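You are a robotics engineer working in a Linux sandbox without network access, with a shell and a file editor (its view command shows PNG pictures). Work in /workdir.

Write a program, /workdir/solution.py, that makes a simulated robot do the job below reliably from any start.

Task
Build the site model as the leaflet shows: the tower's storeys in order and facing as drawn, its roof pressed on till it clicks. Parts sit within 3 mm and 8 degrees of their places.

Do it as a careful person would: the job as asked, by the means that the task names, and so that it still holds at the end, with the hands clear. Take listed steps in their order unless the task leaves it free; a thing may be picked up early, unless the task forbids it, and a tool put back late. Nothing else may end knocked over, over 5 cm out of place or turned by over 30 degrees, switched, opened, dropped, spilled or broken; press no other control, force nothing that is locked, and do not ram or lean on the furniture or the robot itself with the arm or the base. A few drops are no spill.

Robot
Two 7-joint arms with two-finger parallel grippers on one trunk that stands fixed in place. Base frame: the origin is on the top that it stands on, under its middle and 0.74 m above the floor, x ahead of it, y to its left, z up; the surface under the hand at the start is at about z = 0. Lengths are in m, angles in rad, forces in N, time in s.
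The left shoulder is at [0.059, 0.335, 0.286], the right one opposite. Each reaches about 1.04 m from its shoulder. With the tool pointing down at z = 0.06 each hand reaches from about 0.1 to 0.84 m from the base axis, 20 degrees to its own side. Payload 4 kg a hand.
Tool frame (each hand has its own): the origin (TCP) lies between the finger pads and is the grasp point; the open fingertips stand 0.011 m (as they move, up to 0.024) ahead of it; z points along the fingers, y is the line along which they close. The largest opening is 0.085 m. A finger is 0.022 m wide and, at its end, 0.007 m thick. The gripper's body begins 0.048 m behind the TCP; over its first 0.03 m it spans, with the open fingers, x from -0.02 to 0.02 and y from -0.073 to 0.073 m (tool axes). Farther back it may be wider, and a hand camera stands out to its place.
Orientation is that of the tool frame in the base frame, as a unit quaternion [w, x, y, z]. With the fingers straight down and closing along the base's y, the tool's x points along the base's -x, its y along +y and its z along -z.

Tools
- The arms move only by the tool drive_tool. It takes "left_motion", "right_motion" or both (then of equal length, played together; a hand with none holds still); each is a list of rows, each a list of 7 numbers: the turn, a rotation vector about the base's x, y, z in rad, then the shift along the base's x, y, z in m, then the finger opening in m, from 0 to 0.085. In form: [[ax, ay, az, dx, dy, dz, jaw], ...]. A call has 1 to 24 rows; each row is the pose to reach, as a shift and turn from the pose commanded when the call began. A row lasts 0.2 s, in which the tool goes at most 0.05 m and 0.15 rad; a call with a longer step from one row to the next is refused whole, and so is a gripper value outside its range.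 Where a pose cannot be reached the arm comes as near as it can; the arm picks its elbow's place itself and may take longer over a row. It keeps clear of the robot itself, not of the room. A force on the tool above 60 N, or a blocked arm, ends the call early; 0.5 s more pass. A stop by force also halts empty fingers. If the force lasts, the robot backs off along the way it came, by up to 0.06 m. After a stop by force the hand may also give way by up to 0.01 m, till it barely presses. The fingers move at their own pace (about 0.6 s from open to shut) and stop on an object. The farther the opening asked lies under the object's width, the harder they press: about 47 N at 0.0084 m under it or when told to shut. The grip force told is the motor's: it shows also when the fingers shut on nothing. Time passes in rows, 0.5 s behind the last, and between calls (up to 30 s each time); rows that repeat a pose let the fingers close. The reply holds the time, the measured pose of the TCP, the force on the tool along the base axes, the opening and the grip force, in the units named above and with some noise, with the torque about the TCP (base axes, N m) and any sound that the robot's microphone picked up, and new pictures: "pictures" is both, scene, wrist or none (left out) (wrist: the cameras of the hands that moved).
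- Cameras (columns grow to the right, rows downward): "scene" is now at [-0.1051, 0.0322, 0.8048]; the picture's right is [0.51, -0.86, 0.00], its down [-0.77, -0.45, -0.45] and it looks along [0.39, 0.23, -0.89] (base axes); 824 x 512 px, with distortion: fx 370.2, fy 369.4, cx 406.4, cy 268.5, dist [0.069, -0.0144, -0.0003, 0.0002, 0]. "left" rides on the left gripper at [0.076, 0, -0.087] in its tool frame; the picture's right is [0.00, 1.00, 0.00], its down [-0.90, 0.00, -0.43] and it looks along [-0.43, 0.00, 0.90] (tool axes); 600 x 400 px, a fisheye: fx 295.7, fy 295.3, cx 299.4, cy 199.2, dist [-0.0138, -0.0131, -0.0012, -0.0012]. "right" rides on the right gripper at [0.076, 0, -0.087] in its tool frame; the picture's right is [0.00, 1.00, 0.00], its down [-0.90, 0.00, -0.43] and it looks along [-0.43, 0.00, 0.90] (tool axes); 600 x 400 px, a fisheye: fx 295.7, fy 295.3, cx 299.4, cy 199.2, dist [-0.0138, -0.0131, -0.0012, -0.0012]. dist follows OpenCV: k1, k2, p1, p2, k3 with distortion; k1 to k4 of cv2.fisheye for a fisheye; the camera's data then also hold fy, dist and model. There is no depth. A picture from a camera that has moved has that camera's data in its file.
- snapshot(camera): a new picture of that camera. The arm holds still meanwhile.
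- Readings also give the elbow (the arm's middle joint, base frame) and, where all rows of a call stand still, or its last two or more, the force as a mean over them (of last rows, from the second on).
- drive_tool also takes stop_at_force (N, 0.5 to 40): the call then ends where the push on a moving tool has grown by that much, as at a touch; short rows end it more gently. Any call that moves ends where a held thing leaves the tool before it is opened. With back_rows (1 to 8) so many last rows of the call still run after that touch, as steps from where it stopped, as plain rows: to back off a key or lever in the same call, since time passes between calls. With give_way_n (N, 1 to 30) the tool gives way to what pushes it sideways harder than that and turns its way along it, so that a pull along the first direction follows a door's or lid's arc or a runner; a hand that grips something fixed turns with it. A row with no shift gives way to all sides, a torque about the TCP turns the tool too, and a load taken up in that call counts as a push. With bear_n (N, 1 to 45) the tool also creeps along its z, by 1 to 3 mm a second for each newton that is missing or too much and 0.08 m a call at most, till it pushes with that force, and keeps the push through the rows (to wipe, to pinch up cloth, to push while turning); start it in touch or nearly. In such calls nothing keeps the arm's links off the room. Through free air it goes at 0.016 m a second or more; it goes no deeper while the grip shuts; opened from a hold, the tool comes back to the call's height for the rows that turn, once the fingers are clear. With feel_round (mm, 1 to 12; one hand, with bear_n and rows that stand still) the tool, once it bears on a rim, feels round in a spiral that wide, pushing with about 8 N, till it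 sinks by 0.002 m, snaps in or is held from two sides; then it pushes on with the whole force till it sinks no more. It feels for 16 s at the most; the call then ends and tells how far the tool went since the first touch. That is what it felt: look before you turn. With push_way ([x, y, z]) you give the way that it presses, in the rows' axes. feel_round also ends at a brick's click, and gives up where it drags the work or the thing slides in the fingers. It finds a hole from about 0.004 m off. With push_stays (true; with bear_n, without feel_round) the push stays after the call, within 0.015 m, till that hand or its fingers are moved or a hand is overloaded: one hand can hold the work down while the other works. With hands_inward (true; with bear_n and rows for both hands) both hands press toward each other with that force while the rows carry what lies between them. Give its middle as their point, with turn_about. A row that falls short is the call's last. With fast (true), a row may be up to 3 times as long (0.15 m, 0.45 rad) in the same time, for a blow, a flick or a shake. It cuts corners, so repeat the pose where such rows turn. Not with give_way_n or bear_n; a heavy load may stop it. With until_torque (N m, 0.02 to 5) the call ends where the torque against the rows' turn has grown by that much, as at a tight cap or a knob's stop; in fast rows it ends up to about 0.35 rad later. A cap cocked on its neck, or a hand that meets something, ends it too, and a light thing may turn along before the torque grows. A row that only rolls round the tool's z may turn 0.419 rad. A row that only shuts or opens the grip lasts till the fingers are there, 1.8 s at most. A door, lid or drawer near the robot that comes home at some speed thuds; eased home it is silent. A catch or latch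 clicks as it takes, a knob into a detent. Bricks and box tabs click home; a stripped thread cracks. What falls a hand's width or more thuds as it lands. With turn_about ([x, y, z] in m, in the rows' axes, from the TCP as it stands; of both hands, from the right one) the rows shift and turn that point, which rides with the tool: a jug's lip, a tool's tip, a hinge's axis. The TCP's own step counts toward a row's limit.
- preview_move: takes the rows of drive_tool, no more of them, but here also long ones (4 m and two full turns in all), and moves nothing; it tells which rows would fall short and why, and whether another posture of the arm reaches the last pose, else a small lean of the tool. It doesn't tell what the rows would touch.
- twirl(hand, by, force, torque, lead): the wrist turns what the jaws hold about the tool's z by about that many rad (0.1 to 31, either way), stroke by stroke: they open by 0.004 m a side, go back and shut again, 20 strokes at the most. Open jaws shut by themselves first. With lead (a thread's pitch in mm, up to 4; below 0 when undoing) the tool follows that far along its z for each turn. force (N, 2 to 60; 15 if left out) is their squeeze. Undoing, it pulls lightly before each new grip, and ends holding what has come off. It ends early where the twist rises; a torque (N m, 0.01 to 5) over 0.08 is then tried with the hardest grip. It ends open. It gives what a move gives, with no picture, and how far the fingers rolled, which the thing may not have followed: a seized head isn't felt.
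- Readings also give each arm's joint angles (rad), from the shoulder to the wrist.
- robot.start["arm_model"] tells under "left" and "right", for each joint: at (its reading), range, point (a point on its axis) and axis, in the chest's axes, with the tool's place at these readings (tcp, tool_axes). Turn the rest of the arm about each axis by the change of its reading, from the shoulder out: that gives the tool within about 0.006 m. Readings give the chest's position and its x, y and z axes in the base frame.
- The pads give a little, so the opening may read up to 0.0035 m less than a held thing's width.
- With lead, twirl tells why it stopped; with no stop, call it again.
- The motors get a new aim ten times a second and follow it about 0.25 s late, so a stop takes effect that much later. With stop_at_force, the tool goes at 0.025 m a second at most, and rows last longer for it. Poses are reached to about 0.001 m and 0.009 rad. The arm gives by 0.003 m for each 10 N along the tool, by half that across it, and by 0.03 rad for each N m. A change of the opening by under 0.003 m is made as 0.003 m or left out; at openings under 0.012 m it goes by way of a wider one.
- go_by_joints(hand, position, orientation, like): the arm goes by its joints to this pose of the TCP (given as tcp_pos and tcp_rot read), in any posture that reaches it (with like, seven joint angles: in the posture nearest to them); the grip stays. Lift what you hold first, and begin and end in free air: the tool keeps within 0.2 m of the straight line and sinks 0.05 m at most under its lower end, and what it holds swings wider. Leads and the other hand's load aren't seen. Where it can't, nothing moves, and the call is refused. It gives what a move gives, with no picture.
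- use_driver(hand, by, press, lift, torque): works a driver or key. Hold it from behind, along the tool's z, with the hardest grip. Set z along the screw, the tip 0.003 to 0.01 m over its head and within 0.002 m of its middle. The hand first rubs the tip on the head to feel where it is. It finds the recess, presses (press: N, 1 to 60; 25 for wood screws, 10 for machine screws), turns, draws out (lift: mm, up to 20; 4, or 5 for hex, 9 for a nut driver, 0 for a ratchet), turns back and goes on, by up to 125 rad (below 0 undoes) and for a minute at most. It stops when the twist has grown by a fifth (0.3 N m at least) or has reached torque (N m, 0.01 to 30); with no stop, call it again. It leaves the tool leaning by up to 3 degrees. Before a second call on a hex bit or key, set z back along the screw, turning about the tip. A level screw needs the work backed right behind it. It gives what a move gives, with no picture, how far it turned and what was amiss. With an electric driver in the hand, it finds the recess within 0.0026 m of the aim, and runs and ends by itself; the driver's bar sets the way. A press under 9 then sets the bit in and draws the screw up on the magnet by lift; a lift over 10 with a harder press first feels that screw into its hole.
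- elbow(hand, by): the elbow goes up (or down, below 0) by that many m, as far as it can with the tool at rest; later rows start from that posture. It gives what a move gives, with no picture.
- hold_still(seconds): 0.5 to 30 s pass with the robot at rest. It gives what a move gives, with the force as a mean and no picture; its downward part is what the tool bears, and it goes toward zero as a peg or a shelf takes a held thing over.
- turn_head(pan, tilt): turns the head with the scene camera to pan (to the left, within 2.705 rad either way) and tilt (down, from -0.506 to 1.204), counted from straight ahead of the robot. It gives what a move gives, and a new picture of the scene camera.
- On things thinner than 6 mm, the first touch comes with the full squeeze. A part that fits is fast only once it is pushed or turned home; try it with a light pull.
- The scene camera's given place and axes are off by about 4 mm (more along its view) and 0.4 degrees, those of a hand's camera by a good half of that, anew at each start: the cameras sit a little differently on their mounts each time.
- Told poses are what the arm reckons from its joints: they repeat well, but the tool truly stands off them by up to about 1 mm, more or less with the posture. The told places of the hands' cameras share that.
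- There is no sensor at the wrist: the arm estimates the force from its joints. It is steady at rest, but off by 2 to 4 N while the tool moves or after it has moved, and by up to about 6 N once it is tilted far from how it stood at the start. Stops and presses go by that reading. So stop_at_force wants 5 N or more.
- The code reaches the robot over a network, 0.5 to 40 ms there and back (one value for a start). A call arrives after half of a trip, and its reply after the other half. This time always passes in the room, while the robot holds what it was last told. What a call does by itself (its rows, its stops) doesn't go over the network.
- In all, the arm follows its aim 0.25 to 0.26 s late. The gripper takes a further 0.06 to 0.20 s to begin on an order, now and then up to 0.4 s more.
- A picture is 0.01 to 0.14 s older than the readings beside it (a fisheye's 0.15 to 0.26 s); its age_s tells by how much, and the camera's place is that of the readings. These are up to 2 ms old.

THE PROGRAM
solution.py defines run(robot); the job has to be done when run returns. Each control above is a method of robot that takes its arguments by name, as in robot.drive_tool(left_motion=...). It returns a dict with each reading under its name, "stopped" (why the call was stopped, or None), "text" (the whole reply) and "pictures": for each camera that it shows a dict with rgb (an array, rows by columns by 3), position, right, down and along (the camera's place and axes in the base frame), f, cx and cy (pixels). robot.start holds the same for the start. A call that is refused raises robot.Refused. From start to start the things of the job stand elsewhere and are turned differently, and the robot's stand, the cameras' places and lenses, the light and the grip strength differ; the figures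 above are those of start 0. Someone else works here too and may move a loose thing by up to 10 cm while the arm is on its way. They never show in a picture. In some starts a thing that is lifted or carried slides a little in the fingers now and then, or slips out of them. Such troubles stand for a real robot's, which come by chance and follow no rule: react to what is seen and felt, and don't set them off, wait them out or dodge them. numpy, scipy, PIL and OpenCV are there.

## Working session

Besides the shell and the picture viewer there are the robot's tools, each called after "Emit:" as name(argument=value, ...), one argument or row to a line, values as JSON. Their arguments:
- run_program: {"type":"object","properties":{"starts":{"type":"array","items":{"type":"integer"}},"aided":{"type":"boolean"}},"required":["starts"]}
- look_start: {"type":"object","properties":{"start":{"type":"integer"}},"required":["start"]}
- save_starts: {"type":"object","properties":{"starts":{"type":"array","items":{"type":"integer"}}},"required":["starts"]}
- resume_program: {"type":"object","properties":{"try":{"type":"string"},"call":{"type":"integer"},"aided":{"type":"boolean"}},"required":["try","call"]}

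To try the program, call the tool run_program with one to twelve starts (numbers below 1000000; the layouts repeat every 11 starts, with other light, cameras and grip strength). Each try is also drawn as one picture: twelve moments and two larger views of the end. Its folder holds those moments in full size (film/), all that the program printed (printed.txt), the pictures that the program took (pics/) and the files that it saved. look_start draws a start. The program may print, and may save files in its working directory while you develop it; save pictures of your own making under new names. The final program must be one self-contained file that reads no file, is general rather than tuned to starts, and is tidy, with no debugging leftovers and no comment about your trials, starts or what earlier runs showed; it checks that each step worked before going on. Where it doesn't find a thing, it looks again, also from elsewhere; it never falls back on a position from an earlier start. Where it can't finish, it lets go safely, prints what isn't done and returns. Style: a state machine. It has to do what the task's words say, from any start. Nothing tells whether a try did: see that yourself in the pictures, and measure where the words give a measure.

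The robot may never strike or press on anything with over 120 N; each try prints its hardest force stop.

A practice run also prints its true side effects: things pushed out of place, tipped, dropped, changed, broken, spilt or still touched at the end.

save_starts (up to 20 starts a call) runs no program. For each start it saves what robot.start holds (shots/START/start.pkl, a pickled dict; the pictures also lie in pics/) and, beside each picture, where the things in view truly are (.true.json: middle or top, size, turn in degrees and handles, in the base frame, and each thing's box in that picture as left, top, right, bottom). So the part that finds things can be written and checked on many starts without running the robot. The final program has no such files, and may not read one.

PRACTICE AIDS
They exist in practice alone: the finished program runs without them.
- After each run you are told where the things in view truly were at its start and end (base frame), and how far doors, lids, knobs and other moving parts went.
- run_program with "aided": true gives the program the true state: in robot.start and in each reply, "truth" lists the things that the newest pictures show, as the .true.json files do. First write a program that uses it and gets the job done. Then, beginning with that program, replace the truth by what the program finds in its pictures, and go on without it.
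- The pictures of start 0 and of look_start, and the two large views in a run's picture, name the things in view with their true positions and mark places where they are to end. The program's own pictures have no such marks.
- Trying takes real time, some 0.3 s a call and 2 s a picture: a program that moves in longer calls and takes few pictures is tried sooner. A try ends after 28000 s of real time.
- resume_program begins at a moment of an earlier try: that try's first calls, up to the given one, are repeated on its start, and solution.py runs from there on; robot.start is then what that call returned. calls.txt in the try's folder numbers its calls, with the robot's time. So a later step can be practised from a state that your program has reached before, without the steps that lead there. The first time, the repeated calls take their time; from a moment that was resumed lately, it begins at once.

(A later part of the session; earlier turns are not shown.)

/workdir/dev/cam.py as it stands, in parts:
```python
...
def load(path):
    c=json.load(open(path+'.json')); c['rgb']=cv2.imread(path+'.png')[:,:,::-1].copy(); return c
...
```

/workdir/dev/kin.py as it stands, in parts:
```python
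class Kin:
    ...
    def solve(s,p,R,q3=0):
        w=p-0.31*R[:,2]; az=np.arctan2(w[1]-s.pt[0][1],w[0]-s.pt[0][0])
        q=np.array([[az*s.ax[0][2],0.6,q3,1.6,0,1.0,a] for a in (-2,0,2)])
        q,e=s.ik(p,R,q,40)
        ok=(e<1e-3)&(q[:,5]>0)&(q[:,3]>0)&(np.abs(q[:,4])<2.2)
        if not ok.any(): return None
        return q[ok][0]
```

View /workdir/v/a.png

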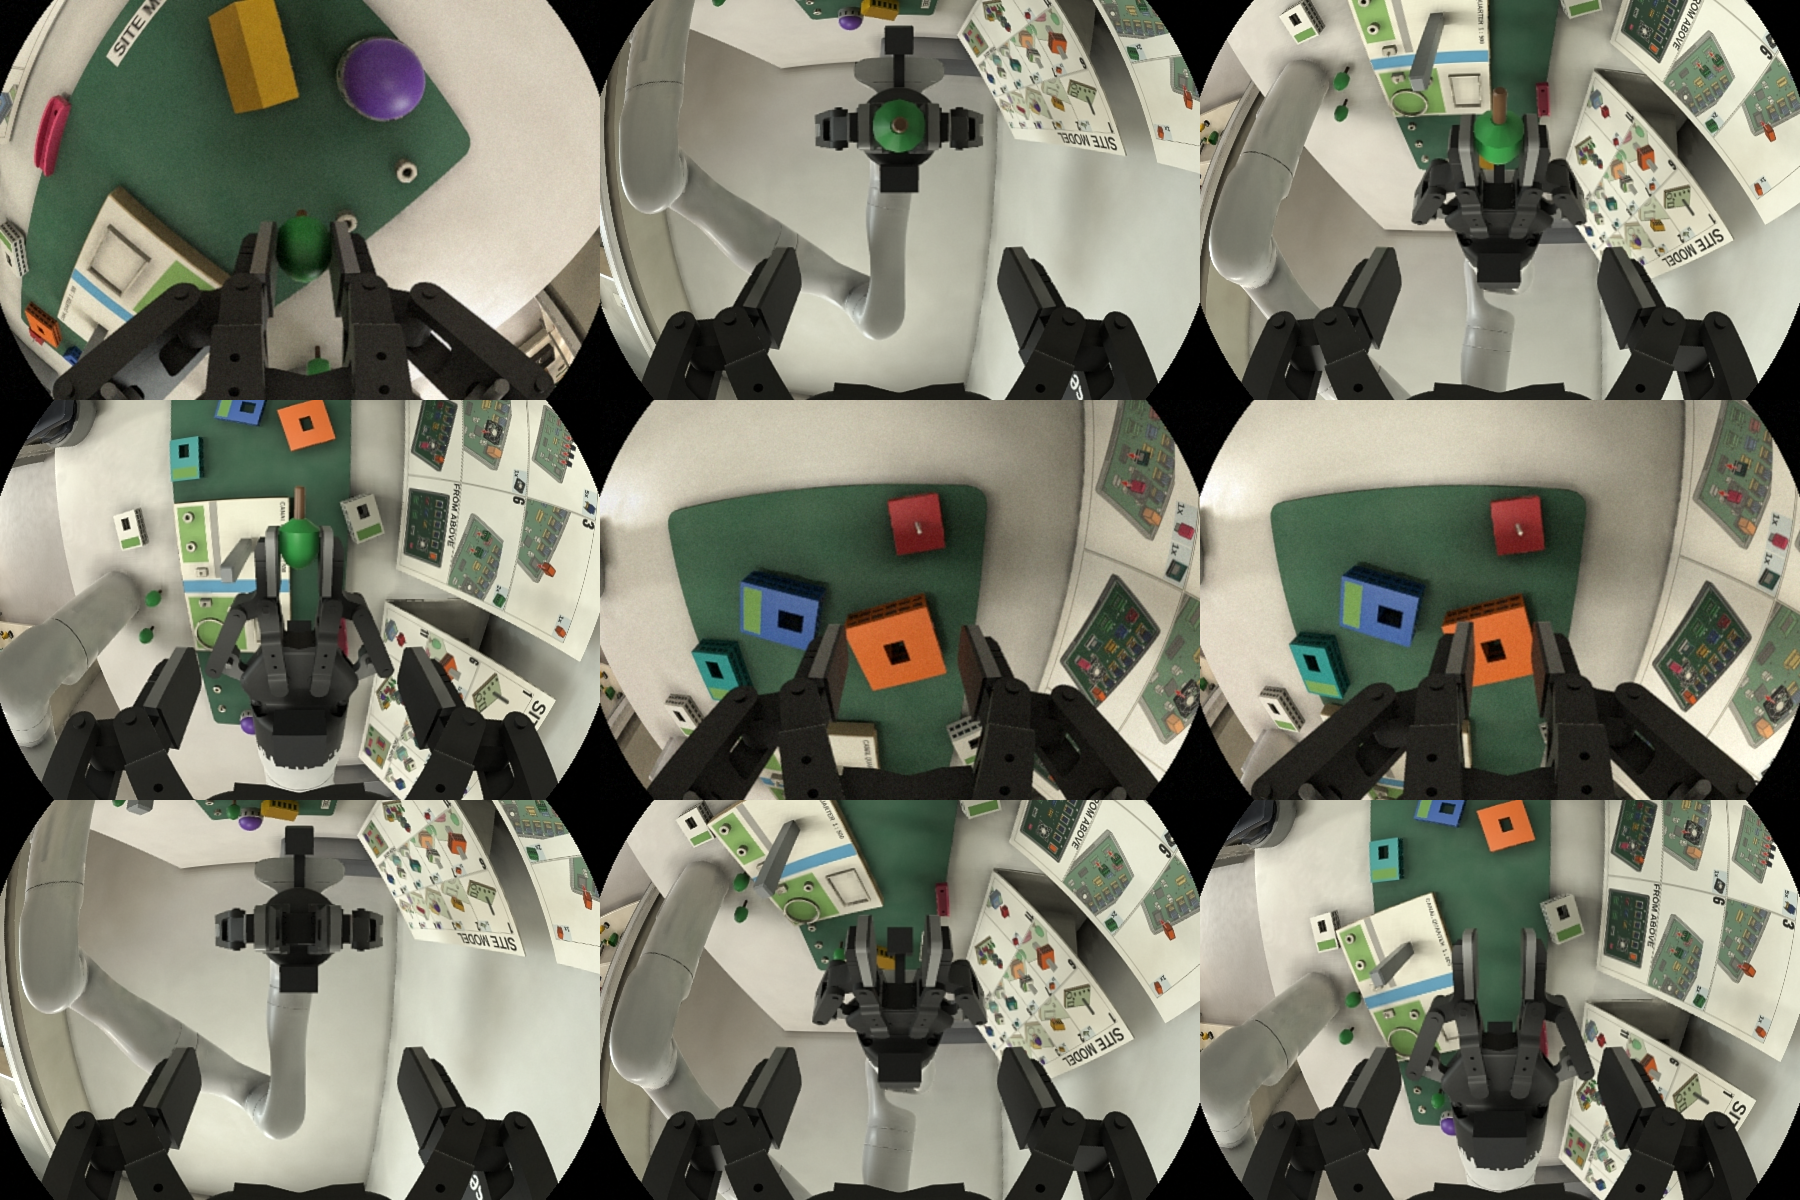

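```bash
mkdir -p /workdir/src; cd /workdir; cat > src/a_geometry.py <<'E'
import cv2
import numpy as np
from scipy.spatial import ConvexHull
from scipy.spatial.transform import Rotation

MM = 1e-3
DEG = np.pi / 180
X, Y, Z = np.eye(3)


# ------------------------------------------------------------------ geometry

def turn(vector):
    """Rotation matrix (or matrices) of a rotation vector."""
    return Rotation.from_rotvec(vector).as_matrix()


def turn_vector(matrix):
    return Rotation.from_matrix(matrix).as_rotvec()


def frame(place=(0, 0, 0), axes=np.eye(3)):
    """Homogeneous pose (or poses)."""
    place, axes = np.asarray(place, float), np.asarray(axes, float)
    pose = np.zeros(np.broadcast_shapes(place.shape[:-1], axes.shape[:-2]) + (4, 4))
    pose[..., :3, :3], pose[..., :3, 3], pose[..., 3, 3] = axes, place, 1
    return pose


def inverse(pose):
    back = np.swapaxes(pose[..., :3, :3], -1, -2)
    return frame(-(back @ pose[..., :3, 3:])[..., 0], back)


def carry(pose, points):
    """Points of a body, brought to where the body stands."""
    points = np.asarray(points, float)
    if points.ndim == 1:
        return pose[..., :3, :3] @ points + pose[..., :3, 3]
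    return points @ np.swapaxes(pose[..., :3, :3], -1, -2) + pose[..., None, :3, 3]


def shifted(pose, shift):
    return frame(pose[..., :3, 3] + shift, pose[..., :3, :3])


def nudged(pose, step):
    """The pose after a shift step[:3] and a turn step[3:] about its own origin."""
    return frame(pose[:3, 3] + step[:3], turn(step[3:]) @ pose[:3, :3])


def difference(pose, origin):
    """The step with which nudged() brings origin to pose."""
    return np.r_[pose[:3, 3] - origin[:3, 3], turn_vector(pose[:3, :3] @ origin[:3, :3].T)]


def unit(vectors):
    return vectors / (np.linalg.norm(vectors, axis=-1, keepdims=True) + 1e-12)


def spread(shift, angle):
    """Covariance of a pose from its deviations in mm and degrees."""
    return np.diag(np.r_[np.ones(3) * shift * MM, np.ones(3) * angle * DEG] ** 2)


def box(xs, ys, zs):
    return np.array([(x, y, z) for x in xs for y in ys for z in zs], float)


def ring(radius, z, centre=(0, 0), sides=32):
    angle = np.arange(sides) * 2 * np.pi / sides
    return np.c_[centre[0] + radius * np.cos(angle), centre[1] + radius * np.sin(angle), np.full(sides, z)]


def lathe(profile, centre=(0, 0), sides=32):
    return np.vstack([ring(radius, z, centre, sides) for radius, z in profile])


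def patch(xs, ys, z):
    return np.array([(xs[0], ys[0], z), (xs[1], ys[0], z), (xs[1], ys[1], z), (xs[0], ys[1], z)], float)


def along(start, end, pitch):
    """Evenly spread points between two ends, about pitch apart."""
    count = max(1, int(round(np.linalg.norm(end - start) / pitch)))
    return start + (end - start) * ((np.arange(count) + 0.5) / count)[:, None]
E
python3 - <<'E'
import pickle,numpy as np
s=pickle.load(open('shots/0/start.pkl','rb'))
for h in ('left','right'):
    m=s['arm_model'][h]
    for k,v in m.items(): print(h,k,v)
for k in range(0,13):
    s=pickle.load(open(f'shots/{k}/start.pkl','rb'))
    print(k,s['left_tcp_pos'],s['right_tcp_pos'],s['left_joint angles'],s['right_joint angles'],s.get('head pan, tilt'),s['chest position'])
E
```

```text
left at [-0.15394, 0.17802, 0.41626, 1.60762, -0.07295, 1.37148, -2.56284]
left range [[-3.05433, 3.05433], [-2.19911, 2.19911], [-3.05433, 3.05433], [0.03491, 2.53073], [-3.05433, 3.05433], [-2.04204, 2.04204], [-3.05433, 3.05433]]
left point [[0.06, 0.33, -0.1283], [0.0592, 0.3353, 0.0], [0.095, 0.3473, 0.2071], [0.1352, 0.3477, 0.4137], [0.3096, 0.4541, 0.372], [0.3966, 0.5107, 0.351], [0.3967, 0.5106, 0.1835]]
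left axis [[0.0, 0.0, -1.0], [-0.1534, 0.9882, 0.0], [0.1749, 0.0272, 0.9842], [-0.5335, 0.8428, 0.0716], [0.8205, 0.5362, -0.1981], [-0.5471, 0.8371, 0.0002], [-0.0002, 0.0001, -1.0]]
left slides [False, False, False, False, False, False, False]
left tcp [0.3967, 0.5106, 0.0415]
left tool_axes [[-1.0, -0.0001, 0.0002], [-0.0001, 1.0, 0.0], [-0.0002, 0.0001, -1.0]]
right at [0.83531, 0.48468, -0.0555, 1.46067, 0.02775, 1.19625, 2.24729]
right range [[-3.05433, 3.05433], [-2.19911, 2.19911], [-3.05433, 3.05433], [0.03491, 2.53073], [-3.05433, 3.05433], [-2.04204, 2.04204], [-3.05433, 3.05433]]
right point [[0.06, -0.33, -0.1283], [0.064, -0.3336, 0.0], [0.1345, -0.2652, 0.1862], [0.1953, -0.1885, 0.3725], [0.3118, -0.0331, 0.2965], [0.3734, 0.0439, 0.2579], [0.3734, 0.0441, 0.0904]]
right axis [[0.0, 0.0, 1.0], [-0.7415, 0.671, 0.0], [-0.3127, -0.3455, -0.8848], [-0.7733, 0.6335, 0.0259], [-0.5826, -0.7261, 0.3652], [-0.78, 0.6258, 0.0], [-0.0004, -0.0005, 1.0]]
right slides [False, False, False, False, False, False, False]
right tcp [0.3734, 0.0442, -0.0516]
right tool_axes [[-1.0, -0.0002, -0.0004], [-0.0002, 1.0, 0.0005], [0.0004, 0.0005, -1.0]]
0 [0.3967, 0.5107, 0.3272] [0.3733, 0.044, 0.234] [-0.154, 0.178, 0.415, 1.607, -0.073, 1.372, -2.562] [0.836, 0.485, -0.056, 1.461, 0.028, 1.196, 2.248] [0.531, 1.1] [-0.0, -0.0002, 0.2857]
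1 [0.4039, 0.4909, 0.3219] [0.374, 0.0419, 0.2895] [-0.134, 0.173, 0.37, 1.628, -0.063, 1.353, -2.628] [0.867, 0.442, 0.003, 1.346, -0.002, 1.354, 2.276] None [-0.0001, 0.0001, 0.286]
2 [0.4554, -0.0635, 0.3643] [0.4346, -0.6138, 0.3022] [0.897, 0.63, 0.286, 0.798, -0.169, 1.731, 2.45] [-0.367, 0.407, 0.436, 1.388, -0.171, 1.384, -2.339] None [-0.0001, -0.0001, 0.2859]
3 [0.5426, -0.0262, 0.2803] [0.3834, -0.5421, 0.3406] [0.552, 0.759, -0.213, 0.834, 0.145, 1.56, 2.431] [-0.173, 0.188, 0.51, 1.559, -0.091, 1.419, -2.454] None [-0.0, 0.0, 0.2859]
4 [0.4599, -0.0002, 0.3638] [0.4333, -0.6457, 0.2585] [0.607, 0.517, -0.159, 0.993, 0.079, 1.637, 2.4] [-0.59, 0.466, 0.18, 1.412, -0.086, 1.272, -2.365] None [0.0, -0.0, 0.2858]
5 [0.4922, 0.5786, 0.2788] [0.3727, 0.0541, 0.3268] [-0.136, 0.52, 0.654, 1.344, -0.314, 1.382, -2.356] [0.897, 0.447, 0.021, 1.216, -0.01, 1.478, 2.264] None [0.0001, 0.0001, 0.2858]
6 [0.4088, 0.4753, 0.281] [0.3746, 0.0305, 0.2745] [0.281, 0.241, 0.853, 1.745, -0.192, 1.243, -2.522] [0.834, 0.431, -0.024, 1.41, 0.009, 1.3, 2.283] None [0.0001, 0.0, 0.2858]
7 [0.462, 0.5905, 0.2893] [0.3759, 0.0169, 0.2925] [-0.216, 0.45, 0.571, 1.391, -0.243, 1.37, -2.353] [0.815, 0.4, -0.021, 1.401, 0.009, 1.34, 2.304] None [-0.0001, 0.0001, 0.2859]
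8 [0.4586, -0.0422, 0.3637] [0.4444, -0.5683, 0.3198] [0.808, 0.585, 0.134, 0.871, -0.075, 1.689, 2.438] [-0.204, 0.363, 0.522, 1.408, -0.18, 1.419, -2.416] None [0.0002, -0.0001, 0.2859]
9 [0.4516, -0.0859, 0.316] [0.4303, -0.6174, 0.2745] [0.887, 0.656, 0.173, 0.897, -0.105, 1.595, 2.389] [-0.492, 0.408, 0.255, 1.454, -0.105, 1.292, -2.384] None [-0.0001, 0.0001, 0.2859]
10 [0.4594, -0.0174, 0.3641] [0.371, -0.5051, 0.3493] [0.614, 0.552, -0.208, 0.941, 0.108, 1.66, 2.358] [-0.037, 0.112, 0.55, 1.618, -0.059, 1.433, -2.553] None [-0.0001, 0.0, 0.286]
11 [0.3712, 0.4394, 0.3493] [0.3734, 0.0465, 0.3349] [-0.019, 0.038, 0.339, 1.686, -0.012, 1.419, -2.782] [0.916, 0.431, 0.072, 1.215, -0.031, 1.496, 2.292] [0.559, 1.033] [-0.0, -0.0003, 0.2858]
12 [0.1678, 0.6626, 0.328] [0.3745, 0.0341, 0.2844] [-0.855, 0.098, 0.454, 1.696, -0.044, 1.358, -1.827] [0.857, 0.431, 0.002, 1.379, -0.002, 1.333, 2.286] None [0.0002, 0.0, 0.2858]
```

```bash
cd /workdir; cat > src/b_kit.py <<'E'


# ------------------------------------------------------------------ the kit

class Shape:
    """A body for the eye: convex solids with flat marks, each given as (colour, points in mm).

    The outline of a mark runs anticlockwise as seen from outside.
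    """

    SMOOTH, CREASE, MARK = range(3)

    def __init__(self, solids, marks=(), pitch=2.0):
        self.hulls = [ConvexHull(points * MM) for _, points in solids]
        self.planes = [np.unique(hull.equations.round(7), axis=0) for hull in self.hulls]
        self.corners = np.vstack([hull.points[hull.vertices] for hull in self.hulls])
        self.low, self.high = self.corners.min(0), self.corners.max(0)
        self.middle = (self.low + self.high) / 2
        self.radius = np.linalg.norm(self.corners - self.middle, axis=1).max()
        marks = [(colour, np.asarray(outline, float) * MM) for colour, outline in marks]
        edges, skin = [], []
        for (colour, _), hull in zip(solids, self.hulls):
            edges += self._solid_edges(colour, hull, pitch * MM)
            skin += self._solid_skin(colour, hull, marks, 1.6 * pitch * MM)
        for colour, outline in marks:
            edges += self._mark_edges(colour, outline, pitch * MM)
        (self.edge_at, self.edge_way, self.edge_faces, self.edge_out, self.edge_length,
         self.edge_kind, self.edge_colour) = map(np.array, zip(*edges))
        self.skin_at, self.skin_normal, self.skin_colour = map(np.array, zip(*skin))
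        self.skin_area = (1.6 * pitch * MM) ** 2

    def _solid_edges(self, colour, hull, pitch):
        normals = hull.equations[:, :3]
        for face, (corners, neighbours) in enumerate(zip(hull.simplices, hull.neighbors)):
            for k, other in enumerate(neighbours):
                bend = normals[face] @ normals[other]
                if other < face or bend > 0.99999:
                    continue
                start, end = hull.points[np.delete(corners, k)]
                points = along(start, end, pitch)
                kind = self.CREASE if bend < 0.8 else self.SMOOTH
                for point in points:
                    yield (point, unit(end - start), normals[[face, other]], unit(normals[face] + normals[other]),
                           np.linalg.norm(end - start) / len(points), kind, colour)

    def _mark_edges(self, colour, outline, pitch):
        normal = unit(np.cross(outline[1] - outline[0], outline[2] - outline[1]))
        for start, end in zip(outline, np.roll(outline, -1, 0)):
            way, length = unit(end - start), np.linalg.norm(end - start)
            margin = way * min(0.5 * pitch, 0.25 * length)
            points = along(start + margin, end - margin, pitch)
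            for point in points:
                yield point, way, (normal, normal), np.cross(way, normal), length / len(points), self.MARK, colour

    @staticmethod
    def _solid_skin(colour, hull, marks, pitch):
        corners = hull.points[hull.simplices]
        areas = np.linalg.norm(np.cross(corners[:, 1] - corners[:, 0], corners[:, 2] - corners[:, 0]), axis=1) / 2
        ticks = np.arange(0.5, areas.sum() / pitch ** 2) * pitch ** 2
        face = np.searchsorted(np.cumsum(areas), ticks)
        depth = np.sqrt((np.cumsum(areas)[face] - ticks) / areas[face])[:, None]
        side = (np.arange(len(face)) * 0.618034 % 1)[:, None]
        a, b, c = corners[face].transpose(1, 0, 2)
        points = a + depth * (b - a + side * (c - b))
        colours = np.full(len(points), colour, object)
        for mark_colour, outline in marks:
            sides = np.roll(outline, -1, 0) - outline
            normal = unit(np.cross(sides[0], sides[1]))
            inside = (np.einsum('nkj,kj->nk', points[:, None] - outline, np.cross(sides, normal)) < 0).all(1)
            colours[inside & (np.abs((points - outline[0]) @ normal) < MM)] = mark_colour
        return zip(points, hull.equations[face, :3], colours)

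    def hides(self, eye, points):
        """Which of the points (body frame) lie behind the body as seen from the eye."""
        hidden = np.zeros(len(points), bool)
        for planes in self.planes:
            at_eye = planes[:, :3] @ eye + planes[:, 3] + 0.15 * MM
            at_point = points @ planes[:, :3].T + planes[:, 3] + 0.15 * MM
            crossing = at_eye / (at_eye - at_point + 1e-15)
            enters = np.where((at_eye > 0) & (at_point <= 0), crossing, 0).max(1)
            leaves = np.where((at_eye <= 0) & (at_point > 0), crossing, 1).min(1)
            hidden |= (enters < leaves) & ~((at_eye > 0) & (at_point > 0)).any(1)
        return hidden


def window(facing, wall, left, right, low, high):
    """A pane in the upright wall that faces the given way (degrees), wall mm from the middle."""
    pane = np.array([(wall, left, low), (wall, right, low), (wall, right, high), (wall, left, high)])
    return 'dark', pane @ turn(Z * facing * DEG).T


def storey_shape(colour, width, hole, terrace):
    marks = [('hole', patch((hole - 9.35, hole + 9.35), (-7.33, 7.33), 22)),
             ('hole', patch((hole - 9.35, hole + 9.35), (-7.33, 7.33), 0)[::-1])]
    if terrace:
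        marks.append(('lime', patch((12, 25.7), (-17.8, 17.8), 22.1)))
    for facing in (0, 90, 180, 270):
        wall, side = (width / 2, 58) if facing % 180 else (29, width)
        middles, half = (np.arange(-3, 4) * 8.0, 3.0) if side == 58 else (np.arange(-2.5, 3) * 6.9, 2.65)
        for middle in middles:
            left, right = np.clip((middle - half, middle + half), 2.1 - side / 2, side / 2 - 2.1)
            marks += [window(facing, wall + 0.1, left, right, *row) for row in ((4.2, 8.8), (13.2, 18))]
    return Shape([(colour, box((-29, 29), (-width / 2, width / 2), (0, 22)))], marks)


def hall_shape():
    body = np.vstack([box((-29, 29), (-18, 18), (0, 23)), box((-29, 29), (0,), (37,))])
    return Shape([('yellow', body)], [window(facing, 18.1, k * 10.5 - 3, k * 10.5 + 3, 9, 20)
                                      for facing in (90, 270) for k in range(-2, 3)])


def dome_shape():
    cap = [(24 * np.cos(a), 17 + 24 * np.sin(a)) for a in np.linspace(0, 1.45, 9)] + [(0, 41)]
    return Shape([('white', lathe([(25, 0), (25, 17)], sides=48)), ('purple', lathe(cap, sides=40))])


def bridge_shape():
    arch = [(x, 17 - 7 * (x / 35) ** 2) for x in np.linspace(-35, 35, 9)] + [(-35, 0), (35, 0)]
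    rails = [('pink', np.array([(x, y, z) for x, z in arch for y in ys], float)) for ys in ((-9, -6), (6, 9))]
    holes = [('hole', outline) for x in (-24, 24)
             for outline in (ring(2.65, 6.5, (x, 0), 12), ring(2.65, 0, (x, 0), 12)[::-1])]
    return Shape([('pink', box((-35, 35), (-9, 9), (0, 6.5)))] + rails, holes, pitch=1.6)


def tree_shape():
    crown = [(4, 18), (12, 24.5), (12, 33), (10.5, 40), (6, 46), (0, 48)]
    return Shape([('brown', lathe([(3, 0), (3, 18)], sides=24)), ('green', lathe(crown, sides=24))], pitch=1.2)


def roof_shape():
    return Shape([('red', box((-17, 17), (-15, 15), (0, 14))), ('white', lathe([(1.5, 14), (1.5, 34)], sides=12))],
                 pitch=1.5)


# Places on the plate, in mm from the middle of its top; x runs along the river.
CORE, CORE_TOP = (21.75, 57.05), 116.0
HALL_SEAT, DOME_RING, SEAT_TOP = (45.8, -66.4), (-43.4, -85.3), 6.0
ABUTMENTS, SOCKETS, SOCKET_TOP = ((-45.6, -28.15), (-45.6, 19.85)), ((-5.45, -40.2), (-56.55, 58.1), (-56.55, 100.2)), 8.3
PLATE_SIZE, BOARD_SIZE = (160, 240, 22), (250, 660, 8)


def plate_shape():
    solids = [('white', box((-80, 80), (-120, 120), (-22, 0))),
              ('grey', box((-7, 7), (-9, 9), (0, CORE_TOP)) + (*CORE, 0))]
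    solids += [('white', lathe([(7, 0), (7, SOCKET_TOP)], at, 20)) for at in SOCKETS]
    solids += [('white', box((-9, 9), (-6, 6), (0, SOCKET_TOP)) + (*at, 0)) for at in ABUTMENTS]
    marks = [('river', patch((-80, 80), (-14, 5.7), 0)), ('dark', patch((-27.1, -16.1), (9.4, 120), 0)),
             ('lime', patch((-74.7, 9.3), (-114.7, -21.6), 0)), ('lime', patch((-74.7, -35), (33.4, 114.5), 0))]
    marks += [('dark', ring(3.2, SOCKET_TOP, at, 10)) for at in SOCKETS]
    return Shape(solids, marks, pitch=3.0)
E
cat > src/c_view.py <<'E'


# ------------------------------------------------------------------ pictures

# Hue in degrees, its leeway, and the least saturation of each paint.
PAINTS = {'orange': (20, 9, 0.45), 'yellow': (43, 9, 0.5), 'lime': (95, 17, 0.2), 'green': (128, 12, 0.4),
          'board': (152, 14, 0.2), 'teal': (178, 12, 0.35), 'river': (203, 10, 0.25), 'blue': (223, 13, 0.3),
          'purple': (265, 20, 0.25), 'pink': (341, 9, 0.4), 'red': (358, 9, 0.45), 'brown': (22, 16, 0.25)}


def ramp(value, low, high):
    return np.clip((value - low) / (high - low), 0, 1)


class View:
    """One picture with its camera."""

    def __init__(self, picture, mount=np.eye(4), blockers=()):
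        self.lens = picture
        axes = np.array([picture['right'], picture['down'], picture['along']]).T
        self.told = frame(picture['position'], Rotation.from_matrix(axes).as_matrix())
        self.remount(mount)
        self.rgb = np.asarray(picture['rgb'], np.float32)[..., :3] / 255
        self.blockers = list(blockers)
        self.maps = {}
        self._balance()

    def remount(self, mount):
        self.pose = self.told @ mount
        self.eye = self.pose[:3, 3]

    def _balance(self):
        """Take the colour cast from the bright, nearly grey pixels."""
        pixels = cv2.blur(self.rgb, (3, 3))[::4, ::4].reshape(-1, 3)
        top, least = pixels.max(1), pixels.min(1)
        grey = (least > 0.7 * top) & (top > 0.5 * np.percentile(top, 97)) & (top < 0.97)
        white = np.median(pixels[grey], axis=0) if grey.sum() > 100 else np.full(3, 0.7)
        self.white = float(white.mean())
        smooth = cv2.GaussianBlur(self.rgb * (self.white / white).astype(np.float32), (0, 0), 0.9)
        self.hue, self.saturation, self.value = cv2.split(cv2.cvtColor(smooth, cv2.COLOR_RGB2HSV))
        self.light = smooth.mean(2) / self.white

    def project(self, points):
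        local = (np.asarray(points) - self.eye) @ self.pose[:3, :3]
        k = self.lens['dist']
        if self.lens['model'] == 'fisheye':
            off = np.hypot(local[..., 0], local[..., 1]) + 1e-12
            angle = np.arctan2(off, local[..., 2])
            scale = angle * np.polyval([k[3], k[2], k[1], k[0], 1], angle ** 2) / off
            x, y, seen = local[..., 0] * scale, local[..., 1] * scale, angle < 1.0
        else:
            depth = np.maximum(local[..., 2], 1e-6)
            x, y = local[..., 0] / depth, local[..., 1] / depth
            r2 = np.minimum(x * x + y * y, 4)
            scale = np.polyval([k[4], k[1], k[0], 1], r2)
            x, y, seen = (x * scale + 2 * k[2] * x * y + k[3] * (r2 + 2 * x * x),
                          y * scale + 2 * k[3] * x * y + k[2] * (r2 + 2 * y * y), r2 < 2.5)
        pixels = np.stack([self.lens['f'] * x + self.lens['cx'], self.lens['fy'] * y + self.lens['cy']], -1)
        return np.where(seen[..., None], pixels, -1e4).astype(np.float32)

    def inside(self, pixels, border=3):
        rows, columns = self.hue.shape
        return ((pixels > border) & (pixels < (columns - 1 - border, rows - 1 - border))).all(-1)

    @staticmethod
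    def read(image, pixels, mode=cv2.INTER_LINEAR):
        flat = np.ascontiguousarray(pixels, np.float32).reshape(-1, 2)
        sheet = np.resize(flat, (len(flat) // 512 + 1, 512, 2))
        values = cv2.remap(image, sheet, None, mode).reshape(-1, *image.shape[2:])
        return values[:len(flat)].reshape(pixels.shape[:-1] + image.shape[2:])

    def paint(self, colour):
        """For each pixel, from 0 to 1, how much it looks like that colour."""
        if colour not in self.maps:
            if colour in PAINTS:
                hue, leeway, least = PAINTS[colour]
                off = np.abs((self.hue - hue + 180) % 360 - 180)
                image = (ramp(off, 1.4 * leeway, 0.7 * leeway) * ramp(self.saturation, 0.7 * least, 1.1 * least)
                         * ramp(self.value, 0.04, 0.1))
            elif colour == 'white':
                image = ramp(self.saturation, 0.35, 0.2) * ramp(self.light, 0.25, 0.45)
            elif colour == 'grey':
                image = ramp(self.saturation, 0.3, 0.15) * ramp(self.light, 1.0, 0.8)
            else:
                image = ramp(self.light / (cv2.blur(self.light, (21, 21)) + 0.02), 0.85, 0.6)
            self.maps[colour] = image.astype(np.float32)
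        return self.maps[colour]

    def blocked(self, points, others=()):
        """Which points lie behind the hand or behind the other bodies, given as (shape, pose)."""
        hidden = np.zeros(len(points), bool)
        for shape, pose in [*self.blockers, *others]:
            back = inverse(pose)
            eye, local = carry(back, self.eye), carry(back, points)
            near = np.linalg.norm(np.cross(unit(local - eye), shape.middle - eye), axis=1) < shape.radius
            if near.any():
                hidden[near] |= shape.hides(eye, local[near])
        return hidden
E
cat > dev/dv.py <<'E'
import sys,glob,pickle,json,time
def build(pat='[a-z]_*.py'):
    return ''.join(open(f).read() for f in sorted(glob.glob('/workdir/src/'+pat)))
exec(compile(build(),'/workdir/all.py','exec'))
open('/workdir/all.py','w').write(build())
np.set_printoptions(precision=2,suppress=True,linewidth=170)
def wr(n,im): cv2.imwrite('/workdir/v/'+n+'.png',np.ascontiguousarray(np.clip(im,0,255).astype(np.uint8)[:,:,::-1]))
def tile(ims,n):
    H=max(i.shape[0] for i in ims);W=max(i.shape[1] for i in ims)
    ims=[np.pad(i,((0,H-i.shape[0]),(0,W-i.shape[1]),(0,0))) for i in ims]; ims+=[ims[0]*0]*(-len(ims)%n)
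    return np.vstack([np.hstack(ims[k:k+n]) for k in range(0,len(ims),n)])
def qR(q): return Rotation.from_quat([q[1],q[2],q[3],q[0]]).as_matrix()
def overlay(v,P,size=400,col=None,pad=12,gain=None,extra=None,text=''):
    u=v.project(P); ok=v.inside(u,0)
    if not ok.any(): return np.zeros((size,size,3),np.uint8)
    lo=u[ok].min(0)-pad; hi=u[ok].max(0)+pad; c=(lo+hi)/2; z=size/(hi-lo).max()
    M=np.array([[z,0,size/2-z*c[0]],[0,z,size/2-z*c[1]]])
    im=cv2.warpAffine(v.rgb,M,(size,size),flags=cv2.INTER_CUBIC)
    g=gain or min(2.2,0.95/max(0.2,np.percentile(im,98)))
    im=np.clip(im*255*g,0,255).astype(np.uint8)
    for k,p in enumerate(u@M[:,:2].T+M[:,2]):
        if ok[k]: cv2.circle(im,(int(p[0]*16),int(p[1]*16)),14,(255,0,255) if col is None else tuple(int(x) for x in col[k]),-1,cv2.LINE_AA,4)
    cv2.putText(im,text,(3,13),0,0.45,(255,255,0),1)
    return im
KEY={'orange storey block':'orange','white storey block':'white','teal storey block':'teal','blue storey block':'blue','market hall':'hall','planetarium dome':'dome','foot bridge':'bridge','model tree':'tree','tower roof':'roof'}
def shapes():
    return dict(orange=storey_shape('orange',58,0,False),white=storey_shape('white',42,-11.05,True),teal=storey_shape('teal',42,-11.05,True),blue=storey_shape('blue',42,-11.05,True),hall=hall_shape(),dome=dome_shape(),bridge=bridge_shape(),tree=tree_shape(),roof=roof_shape(),plate=plate_shape())
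def tpose(t):
    if t['name']=='site plate': return frame([*t['centre'][:2],0.03],turn(Z*(t['yaw']+90)*DEG))
    return frame(np.array(t['centre'])-Z*t['size'][2]/2,turn(Z*t['yaw']*DEG))
E
cat > /tmp/t.py <<'E'
exec(open('/workdir/dev/dv.py').read())
t=time.time(); S=shapes(); print(time.time()-t,{k:(len(s.edge_at),len(s.skin_at)) for k,s in S.items()})
import collections
D=collections.defaultdict(list)
def add(pic,T,tag):
    v=View(pic)
    for t in T:
        k=KEY.get(t['name'],'plate' if t['name']=='site plate' else None)
        if t['name']=='model kit board':
            P=np.array(t['centre'])+box(np.linspace(-.1,.1,8),np.r_[-.3:-.14:.02,.14:.3:.02],(0,)); u=v.project(P); u=u[v.inside(u)]
            if len(u)>20:
                h,s,val=[v.read(m,u,0) for m in (v.hue,v.saturation,v.value)]
                g=(np.abs(h-150)<35)&(s>0.1)
                if g.sum()>20: D['board'].append((np.median(h[g]),np.median(s[g]),np.median(val[g])/v.white,np.std(h[g]),tag))
        if k is None or t['tilt']>2: continue
        s=S[k]; p=tpose(t); P=carry(p,s.skin_at); N=s.skin_normal@p[:3,:3].T; u=v.project(P)
        ok=((N*unit(v.eye-P)).sum(1)>0.4)&v.inside(u)
        for c in set(s.skin_colour)&set(PAINTS):
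            m=ok&(s.skin_colour==c)
            if m.sum()<10: continue
            h,sa,val=[v.read(x,u[m],0) for x in (v.hue,v.saturation,v.value)]
            d=(h-PAINTS[c][0]+180)%360-180; g=(np.abs(d)<25)&(sa>0.12)&(val>0.15)
            if g.mean()>0.7: D[c+('P' if k=='plate' else '')].append((np.median(d[g])+PAINTS[c][0],np.median(sa[g]),np.median(val[g])/v.white,np.std(d[g]),tag))
for d in sorted(glob.glob('/workdir/shots/*')):
    s=pickle.load(open(d+'/start.pkl','rb'))
    for c,p in s['pictures'].items(): add(p,json.load(open(d+f'/pics/000_{c}.true.json'))['things'],d[15:]+c)
for f in ('004_start4','005_start11','008_start64'):
    for tg,c,r in pickle.load(open('/workdir/runs/'+f+'/log.pkl','rb')):
        if tg!='pose' and 'truth' in r and r.get('pictures'): add(r['pictures'][c],r['truth'],f)
for c,L in D.items():
    A=np.array([l[:4] for l in L]); print(c.ljust(7),len(A),'hue',np.percentile(A[:,0],[0,3,50,97,100]).round(),'sat',np.percentile(A[:,1],[0,3,50,97]),'val',np.percentile(A[:,2],[0,50,100]),'sd',np.median(A[:,3]).round(1))
E
python3 /tmp/t.py
```

```text
0.2574136257171631 {'orange': (668, 1155), 'white': (642, 905), 'teal': (642, 905), 'blue': (642, 905), 'hall': (413, 934), 'dome': (1776, 1170), 'bridge': (736, 1331), 'tree': (1440, 707), 'roof': (388, 700), 'plate': (1578, 4608)}
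lime    113 hue [ 93.  95.  99. 103. 105.] sat [0.21 0.27 0.37 0.43] val [0.42 0.82 0.99] sd 1.5
yellow  105 hue [39. 40. 43. 45. 48.] sat [0.44 0.57 0.77 0.84] val [0.37 0.85 1.36] sd 3.8
pink    106 hue [341. 343. 344. 348. 350.] sat [0.43 0.54 0.62 0.67] val [0.41 0.7  1.  ] sd 2.8
green   205 hue [120. 124. 132. 135. 149.] sat [0.33 0.44 0.53 0.59] val [0.35 0.59 0.94] sd 3.7
limeP   126 hue [ 90.  91.  95.  98. 100.] sat [0.3  0.35 0.37 0.41] val [0.5  0.8  1.13] sd 4.6
riverP  126 hue [202. 204. 206. 208. 214.] sat [0.24 0.42 0.49 0.53] val [0.46 1.01 1.32] sd 1.3
board   166 hue [133. 147. 153. 157. 160.] sat [0.27 0.31 0.32 0.34] val [0.34 0.52 0.72] sd 4.8
red     77 hue [356. 356. 358. 361. 363.] sat [0.48 0.52 0.66 0.72] val [0.37 0.82 1.05] sd 3.5
orange  111 hue [16. 17. 20. 22. 26.] sat [0.55 0.59 0.76 0.81] val [0.31 1.11 1.34] sd 2.3
blue    65 hue [210. 215. 222. 225. 225.] sat [0.44 0.48 0.63 0.72] val [0.29 0.84 1.15] sd 4.4
teal    53 hue [177. 179. 183. 186. 188.] sat [0.37 0.41 0.59 0.67] val [0.34 0.73 1.02] sd 6.5
purple  63 hue [261. 261. 262. 264. 264.] sat [0.46 0.47 0.56 0.59] val [0.45 0.77 0.92] sd 2.7
```

```bash
cd /workdir; python3 - <<'E'
import re
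s=open('src/c_view.py').read()
a=s.index("PAINTS = "); b=s.index("def ramp")
s=s[:a]+"""PAINTS = {'orange': (20, 10, 0.45), 'yellow': (43, 10, 0.45), 'lime': (97, 17, 0.2), 'green': (130, 14, 0.38),
          'board': (153, 15, 0.2), 'teal': (183, 14, 0.35), 'river': (205, 10, 0.25), 'blue': (223, 14, 0.35),
          'purple': (263, 20, 0.25), 'pink': (343, 9, 0.4), 'red': (359, 9, 0.4), 'brown': (22, 18, 0.22)}
GAMMA = 2.2


"""+s[b:]
s=s.replace("        self.blockers = list(blockers)\n","        self.linear = self.rgb ** GAMMA\n        self.blockers = list(blockers)\n")
open('src/c_view.py','w').write(s)
E
cat > src/d_fit.py <<'E'


# ------------------------------------------------------------------ fitting shapes to pictures

class Outline:
    """The edges of a shape that a view should show: where they lie and which way is across them."""

    def __init__(self, view, shape, pose, others=()):
        axes = pose[:3, :3]
        eye = carry(inverse(pose), view.eye)
        ray = unit(shape.edge_at - eye)
        facing = -np.einsum('nkj,nj->nk', shape.edge_faces, ray)
        rim = (facing[:, 0] > 0) != (facing[:, 1] > 0)
        keep = rim | ((shape.edge_kind != Shape.SMOOTH) & (facing.min(1) > 0.2))
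        keep[keep] = view.inside(view.project(carry(pose, shape.edge_at[keep])), 5)
        keep[keep] = ~shape.hides(eye, shape.edge_at[keep] + 0.4 * MM * shape.edge_out[keep])
        square = np.cross(shape.edge_way, ray)
        across = np.where((shape.edge_kind == Shape.SMOOTH)[:, None],
                          shape.edge_out - ray * (shape.edge_out * ray).sum(1, keepdims=True),
                          square * np.sign((square * shape.edge_out).sum(1, keepdims=True) + 1e-12))
        across = unit(across) @ axes.T
        points = carry(pose, shape.edge_at)
        pixel = np.linalg.norm(points - view.eye, axis=1) / view.lens['f']
        for side in (-2, 2):
            keep[keep] = ~view.blocked((points + side * pixel[:, None] * across)[keep], others)
        self.local, self.points, self.across, self.pixel = (a[keep] for a in (shape.edge_at, points, across, pixel))
        self.colour, self.rim, self.mark = shape.edge_colour[keep], rim[keep], shape.edge_kind[keep] == Shape.MARK
        self.weight = np.minimum(1, (shape.edge_length * np.linalg.norm(square, axis=1) / pixel)[keep] / 5)
        self.weight[~self.rim & ~self.mark] *= 0.5
        self.slope = np.c_[self.across, np.cross(self.points - pose[:3, 3], self.across)] / self.pixel[:, None]

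    def measure(self, view, leeway):
        """For each edge point: how many pixels outward its edge truly is, and how sure that is."""
        start = view.project(self.points)
        way = view.project(self.points + self.across * self.pixel[:, None]) - start
        way[np.abs(way) > 5] = 0
        reach = np.ceil(2.2 * leeway.max()) + 3
        steps = np.arange(-reach, reach + 0.1, 0.5)
        track = start[:, None] + steps[:, None] * way[:, None]
        beside = way[:, None, ::-1] * (1, -1)
        line = sum(view.read(view.linear, track + k * beside, cv2.INTER_CUBIC) for k in (-1.2, 0, 1.2)) / 3
        shown = np.maximum(line, 1e-4) ** (1 / GAMMA) / view.white
        change = shown[:, 6:-2] - shown[:, 2:-6]
        strength = np.linalg.norm(change, axis=2) / (0.25 + (shown[:, 6:-2] + shown[:, 2:-6]).mean(2) / 2)
        strength = np.maximum(strength - 0.03, 0)
        trust = strength / (strength + 0.12) * self._likeness(view, track, change.sum(2))
        trust *= view.inside(track[:, 4:-4], 2)
        rise = np.linalg.norm(line[:, 6:-2] - line[:, 2:-6], axis=2)
        peak = (rise >= np.roll(rise, 1, 1)) & (rise > np.roll(rise, -1, 1))
        peak[:, [0, -1]] = False
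        best = np.argmax(peak * trust * np.exp(-0.5 * (steps[4:-4] / leeway[:, None]) ** 2), axis=1)
        rows, best = np.arange(len(best)), np.clip(best, 1, rise.shape[1] - 2)
        before, top, after = rise[rows, best - 1], rise[rows, best], rise[rows, best + 1]
        offset = steps[4:-4][best] + np.clip(0.25 * (before - after) / np.minimum(before - 2 * top + after, -1e-9), -0.3, 0.3)
        self.brighter = np.tanh(4 * change[rows, best].mean(1) / (shown[rows, best + 4].mean(1) + 0.1))
        return offset, (peak * trust)[rows, best]

    def _likeness(self, view, track, brightening):
        """How well the colours on the two sides of each spot suit the edge that is sought."""
        like = np.ones_like(brightening)
        for colour in set(self.colour):
            rows = self.colour == colour
            if colour in ('dark', 'hole'):
                like[rows] = np.where(brightening[rows] > 0, 1, 0.3 * (colour == 'hole'))
                continue
            paint = view.read(view.paint(colour), track[rows])
            inner, outer = paint[:, :-8], paint[:, 8:]
            if colour in ('white', 'grey'):
                like[rows] = 0.1 + 0.9 * inner
            else:
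                border = (self.rim | self.mark)[rows, None]
                like[rows] = 0.08 + 0.92 * inner * np.where(border, 1 - 0.75 * outer, outer)
        return like


class Estimate:
    """A pose with its covariance; match is the share of the edges that were found where they should be."""

    def __init__(self, pose, cov, match=0.0, support=0.0):
        self.pose, self.cov, self.match, self.support = pose, cov, match, support

    def moved(self, change):
        """The same estimate, told in another frame."""
        both = np.kron(np.eye(2), change[:3, :3])
        return Estimate(change @ self.pose, both @ self.cov @ both.T, self.match, self.support)

    def loosened(self, cov):
        return Estimate(self.pose, self.cov + cov, self.match, self.support)


def fit(view, shape, prior, others=(), start=None, leeway=None):
    """Refine a pose on the edges in one view."""
    pose = prior.pose if start is None else start
    known = np.zeros((7, 7))
    known[:6, :6], known[6, 6] = np.linalg.inv(prior.cov), 1 / 0.3 ** 2
    bleed, total = 0.0, known
    for narrowing in (1, 0.7, 0.5, 0.33, 0.2, 0.1, 0):
        edges = Outline(view, shape, pose, others)
        if edges.weight.sum() < 3:
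            return Estimate(prior.pose, prior.cov)
        doubt = np.sqrt(np.einsum('ni,ij,nj->n', edges.slope, prior.cov, edges.slope))
        window_px = np.clip(np.minimum(doubt, leeway or 12) * narrowing, 1.2, 12)
        offset, trust = edges.measure(view, window_px)
        slope = np.c_[edges.slope, -edges.brighter]
        step = np.r_[np.zeros(6), bleed]
        gap = np.r_[difference(prior.pose, pose), 0]
        for scale in (1.0, 0.7, 0.5, 0.4):
            miss = offset - slope @ step
            weight = edges.weight * trust / (1 + (miss / (scale * window_px)) ** 2) / (0.6 * window_px) ** 2
            total = known + slope.T @ (slope * weight[:, None])
            step = np.linalg.solve(total, slope.T @ (weight * offset) + known @ gap)
        pose, bleed = nudged(pose, step[:6]), step[6]
    miss = offset - slope @ step
    support = (edges.weight * ramp(trust, 0.1, 0.4) * ramp(np.abs(miss), 1.5, 0.7)).sum()
    result = Estimate(pose, np.linalg.inv(total)[:6, :6], support / edges.weight.sum(), support)
    result.debug = edges, miss, trust, bleed
    return result
E
cat >> dev/dv.py <<'E'
def showfit(v,r,size=400,text=''):
    if not hasattr(r,'debug'): return np.zeros((size,size,3),np.uint8)
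    e,miss,trust,b=r.debug
    col=np.where((trust<0.15)[:,None],[120,120,120],np.where((np.abs(miss)<0.7)[:,None],[0,255,0],[255,0,255]))
    return overlay(v,e.points,size,col,text=text+' m%.2f s%d b%.2f'%(r.match,r.support,b))
def sd(r): return np.sqrt(np.diag(r.cov))*np.r_[1e3,1e3,1e3,57.3,57.3,57.3]
def dd(a,b): return difference(a,b)*np.r_[1e3,1e3,1e3,57.3,57.3,57.3]
E
cat > /tmp/t.py <<'E'
exec(open('/workdir/dev/dv.py').read())
S=shapes()
for G in (1.0,1.6,2.2):
  GAMMA=G
  ims=[]
  for f in ('004_start4','005_start11','008_start64'):
    B=[]
    for tg,c,r in pickle.load(open('/workdir/runs/'+f+'/log.pkl','rb'))[:9]:
        if tg=='pose' or not r.get('pictures'): continue
        T=[t for t in r['truth'] if t['name']=='site plate']
        if not T: continue
        v=View(r['pictures'][c]); p=tpose(T[0]); t=time.time()
        e=fit(v,S['plate'],Estimate(p,spread(4,1)))
        if e.support<30: continue
        B.append(e.debug[3])
        if G==2.2: print(f,tg,dd(e.pose,p),sd(e),round(e.match,2),round(e.debug[3],2),round(time.time()-t,2)); ims.append(showfit(v,e,600))
    print(G,f,np.array(B))
wr('a',tile(ims[:3]+ims[-8:-5],3))
E
python3 /tmp/t.py
```

```text
1.0 004_start4 [ 0.05 -0.07  0.11  0.07  0.05  0.05 -0.    0.01  0.06]
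1.0 005_start11 [-0.   -0.02  0.01  0.01  0.02  0.05  0.09  0.05  0.02]
1.0 008_start64 [ 0.06  0.06 -0.03 -0.11]
1.6 004_start4 [-0.11 -0.23 -0.05 -0.11 -0.13 -0.09 -0.14 -0.14 -0.09]
1.6 005_start11 [-0.15 -0.17 -0.14 -0.14 -0.12 -0.11 -0.06 -0.1  -0.13]
1.6 008_start64 [-0.05 -0.07 -0.09 -0.17]
004_start4  [-1.22  2.04 -0.23  0.02  0.29 -0.05] [0.04 0.05 0.09 0.07 0.06 0.03] 0.93 -0.24 0.09
004_start4  [-1.12  2.53  0.32  0.18  0.45 -0.02] [0.05 0.06 0.12 0.08 0.12 0.04] 0.95 -0.37 0.04
004_start4  [-1.17  2.14  0.1   0.06  0.46 -0.06] [0.04 0.04 0.07 0.05 0.07 0.03] 0.9 -0.19 0.08
004_start4  [-2.31 -0.44 -0.09  0.02  0.51 -0.12] [0.04 0.04 0.07 0.06 0.08 0.03] 0.81 -0.27 0.08
004_start4  [-1.35 -1.62 -0.01 -0.07  0.32 -0.03] [0.04 0.05 0.08 0.06 0.07 0.03] 0.92 -0.29 0.08
004_start4  [-1.73 -2.17 -1.99  0.15  0.12 -0.07] [0.13 0.21 0.34 0.13 0.06 0.1 ] 0.95 -0.21 0.05
004_start4  [-1.67 -2.56 -0.99  0.03  0.1  -0.07] [0.09 0.07 0.24 0.1  0.07 0.06] 0.95 -0.27 0.06
004_start4  [-2.02  1.03 -1.19 -0.08  0.28 -0.09] [0.06 0.07 0.22 0.06 0.09 0.05] 0.94 -0.26 0.07
004_start4  [-1.75  1.61 -0.91 -0.02  0.33 -0.11] [0.06 0.07 0.22 0.11 0.1  0.05] 0.93 -0.23 0.07
2.2 004_start4 [-0.24 -0.37 -0.19 -0.27 -0.29 -0.21 -0.27 -0.26 -0.23]
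005_start11 plate [ 2.19  1.28  0.48 -0.18 -0.02 -0.12] [0.1  0.06 0.19 0.08 0.09 0.06] 0.84 -0.29 0.08
005_start11 plate [ 1.59 -2.72  0.2  -0.2   0.31 -0.11] [0.05 0.12 0.22 0.11 0.09 0.05] 0.93 -0.3 0.07
005_start11 plate [-1.87  2.13 -0.33 -0.04  0.22 -0.13] [0.06 0.11 0.21 0.06 0.07 0.05] 0.94 -0.26 0.08
005_start11 plate [ 3.02  1.95  1.57 -0.02 -0.19 -0.03] [0.05 0.05 0.12 0.06 0.11 0.04] 0.83 -0.27 0.07
005_start11 plate [ 2.54  2.18  0.87 -0.13 -0.02 -0.15] [0.07 0.05 0.08 0.05 0.06 0.05] 0.77 -0.25 0.08
005_start11 plate [ 1.7  -2.    0.16 -0.11  0.38 -0.07] [0.05 0.08 0.08 0.05 0.06 0.04] 0.77 -0.26 0.09
005_start11 plate [ 3.74 -0.85  0.28 -0.3   0.11 -0.02] [0.05 0.08 0.08 0.05 0.05 0.04] 0.82 -0.2 0.07
005_start11 plate [-0.34  2.43 -0.57 -0.01  0.16 -0.02] [0.06 0.09 0.07 0.05 0.04 0.05] 0.84 -0.23 0.09
005_start11 core [ 2.76  0.64  0.49 -0.1  -0.11 -0.12] [0.13 0.06 0.19 0.05 0.11 0.05] 0.92 -0.27 0.08
2.2 005_start11 [-0.29 -0.3  -0.26 -0.27 -0.25 -0.26 -0.2  -0.23 -0.27]
008_start64 pre blue storey block [ 2.76 -2.62 -1.93  0.14 -0.31 -0.25] [0.35 0.45 0.44 0.14 0.21 0.15] 0.75 -0.11 0.05
008_start64 held blue storey block [ 3.09 -2.87 -1.82  0.1  -0.42 -0.17] [0.43 0.49 0.53 0.19 0.23 0.19] 0.72 -0.12 0.04
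008_start64 side blue storey block [-1.76  1.09 -1.91 -0.13  0.3   0.02] [0.28 0.54 0.66 0.14 0.12 0.11] 0.89 -0.14 0.06
008_start64 side blue storey block [-2.13 -0.86 -2.56 -0.25  0.28 -0.02] [0.25 0.27 0.66 0.17 0.2  0.1 ] 0.73 -0.23 0.07
2.2 008_start64 [-0.11 -0.12 -0.14 -0.23]
```

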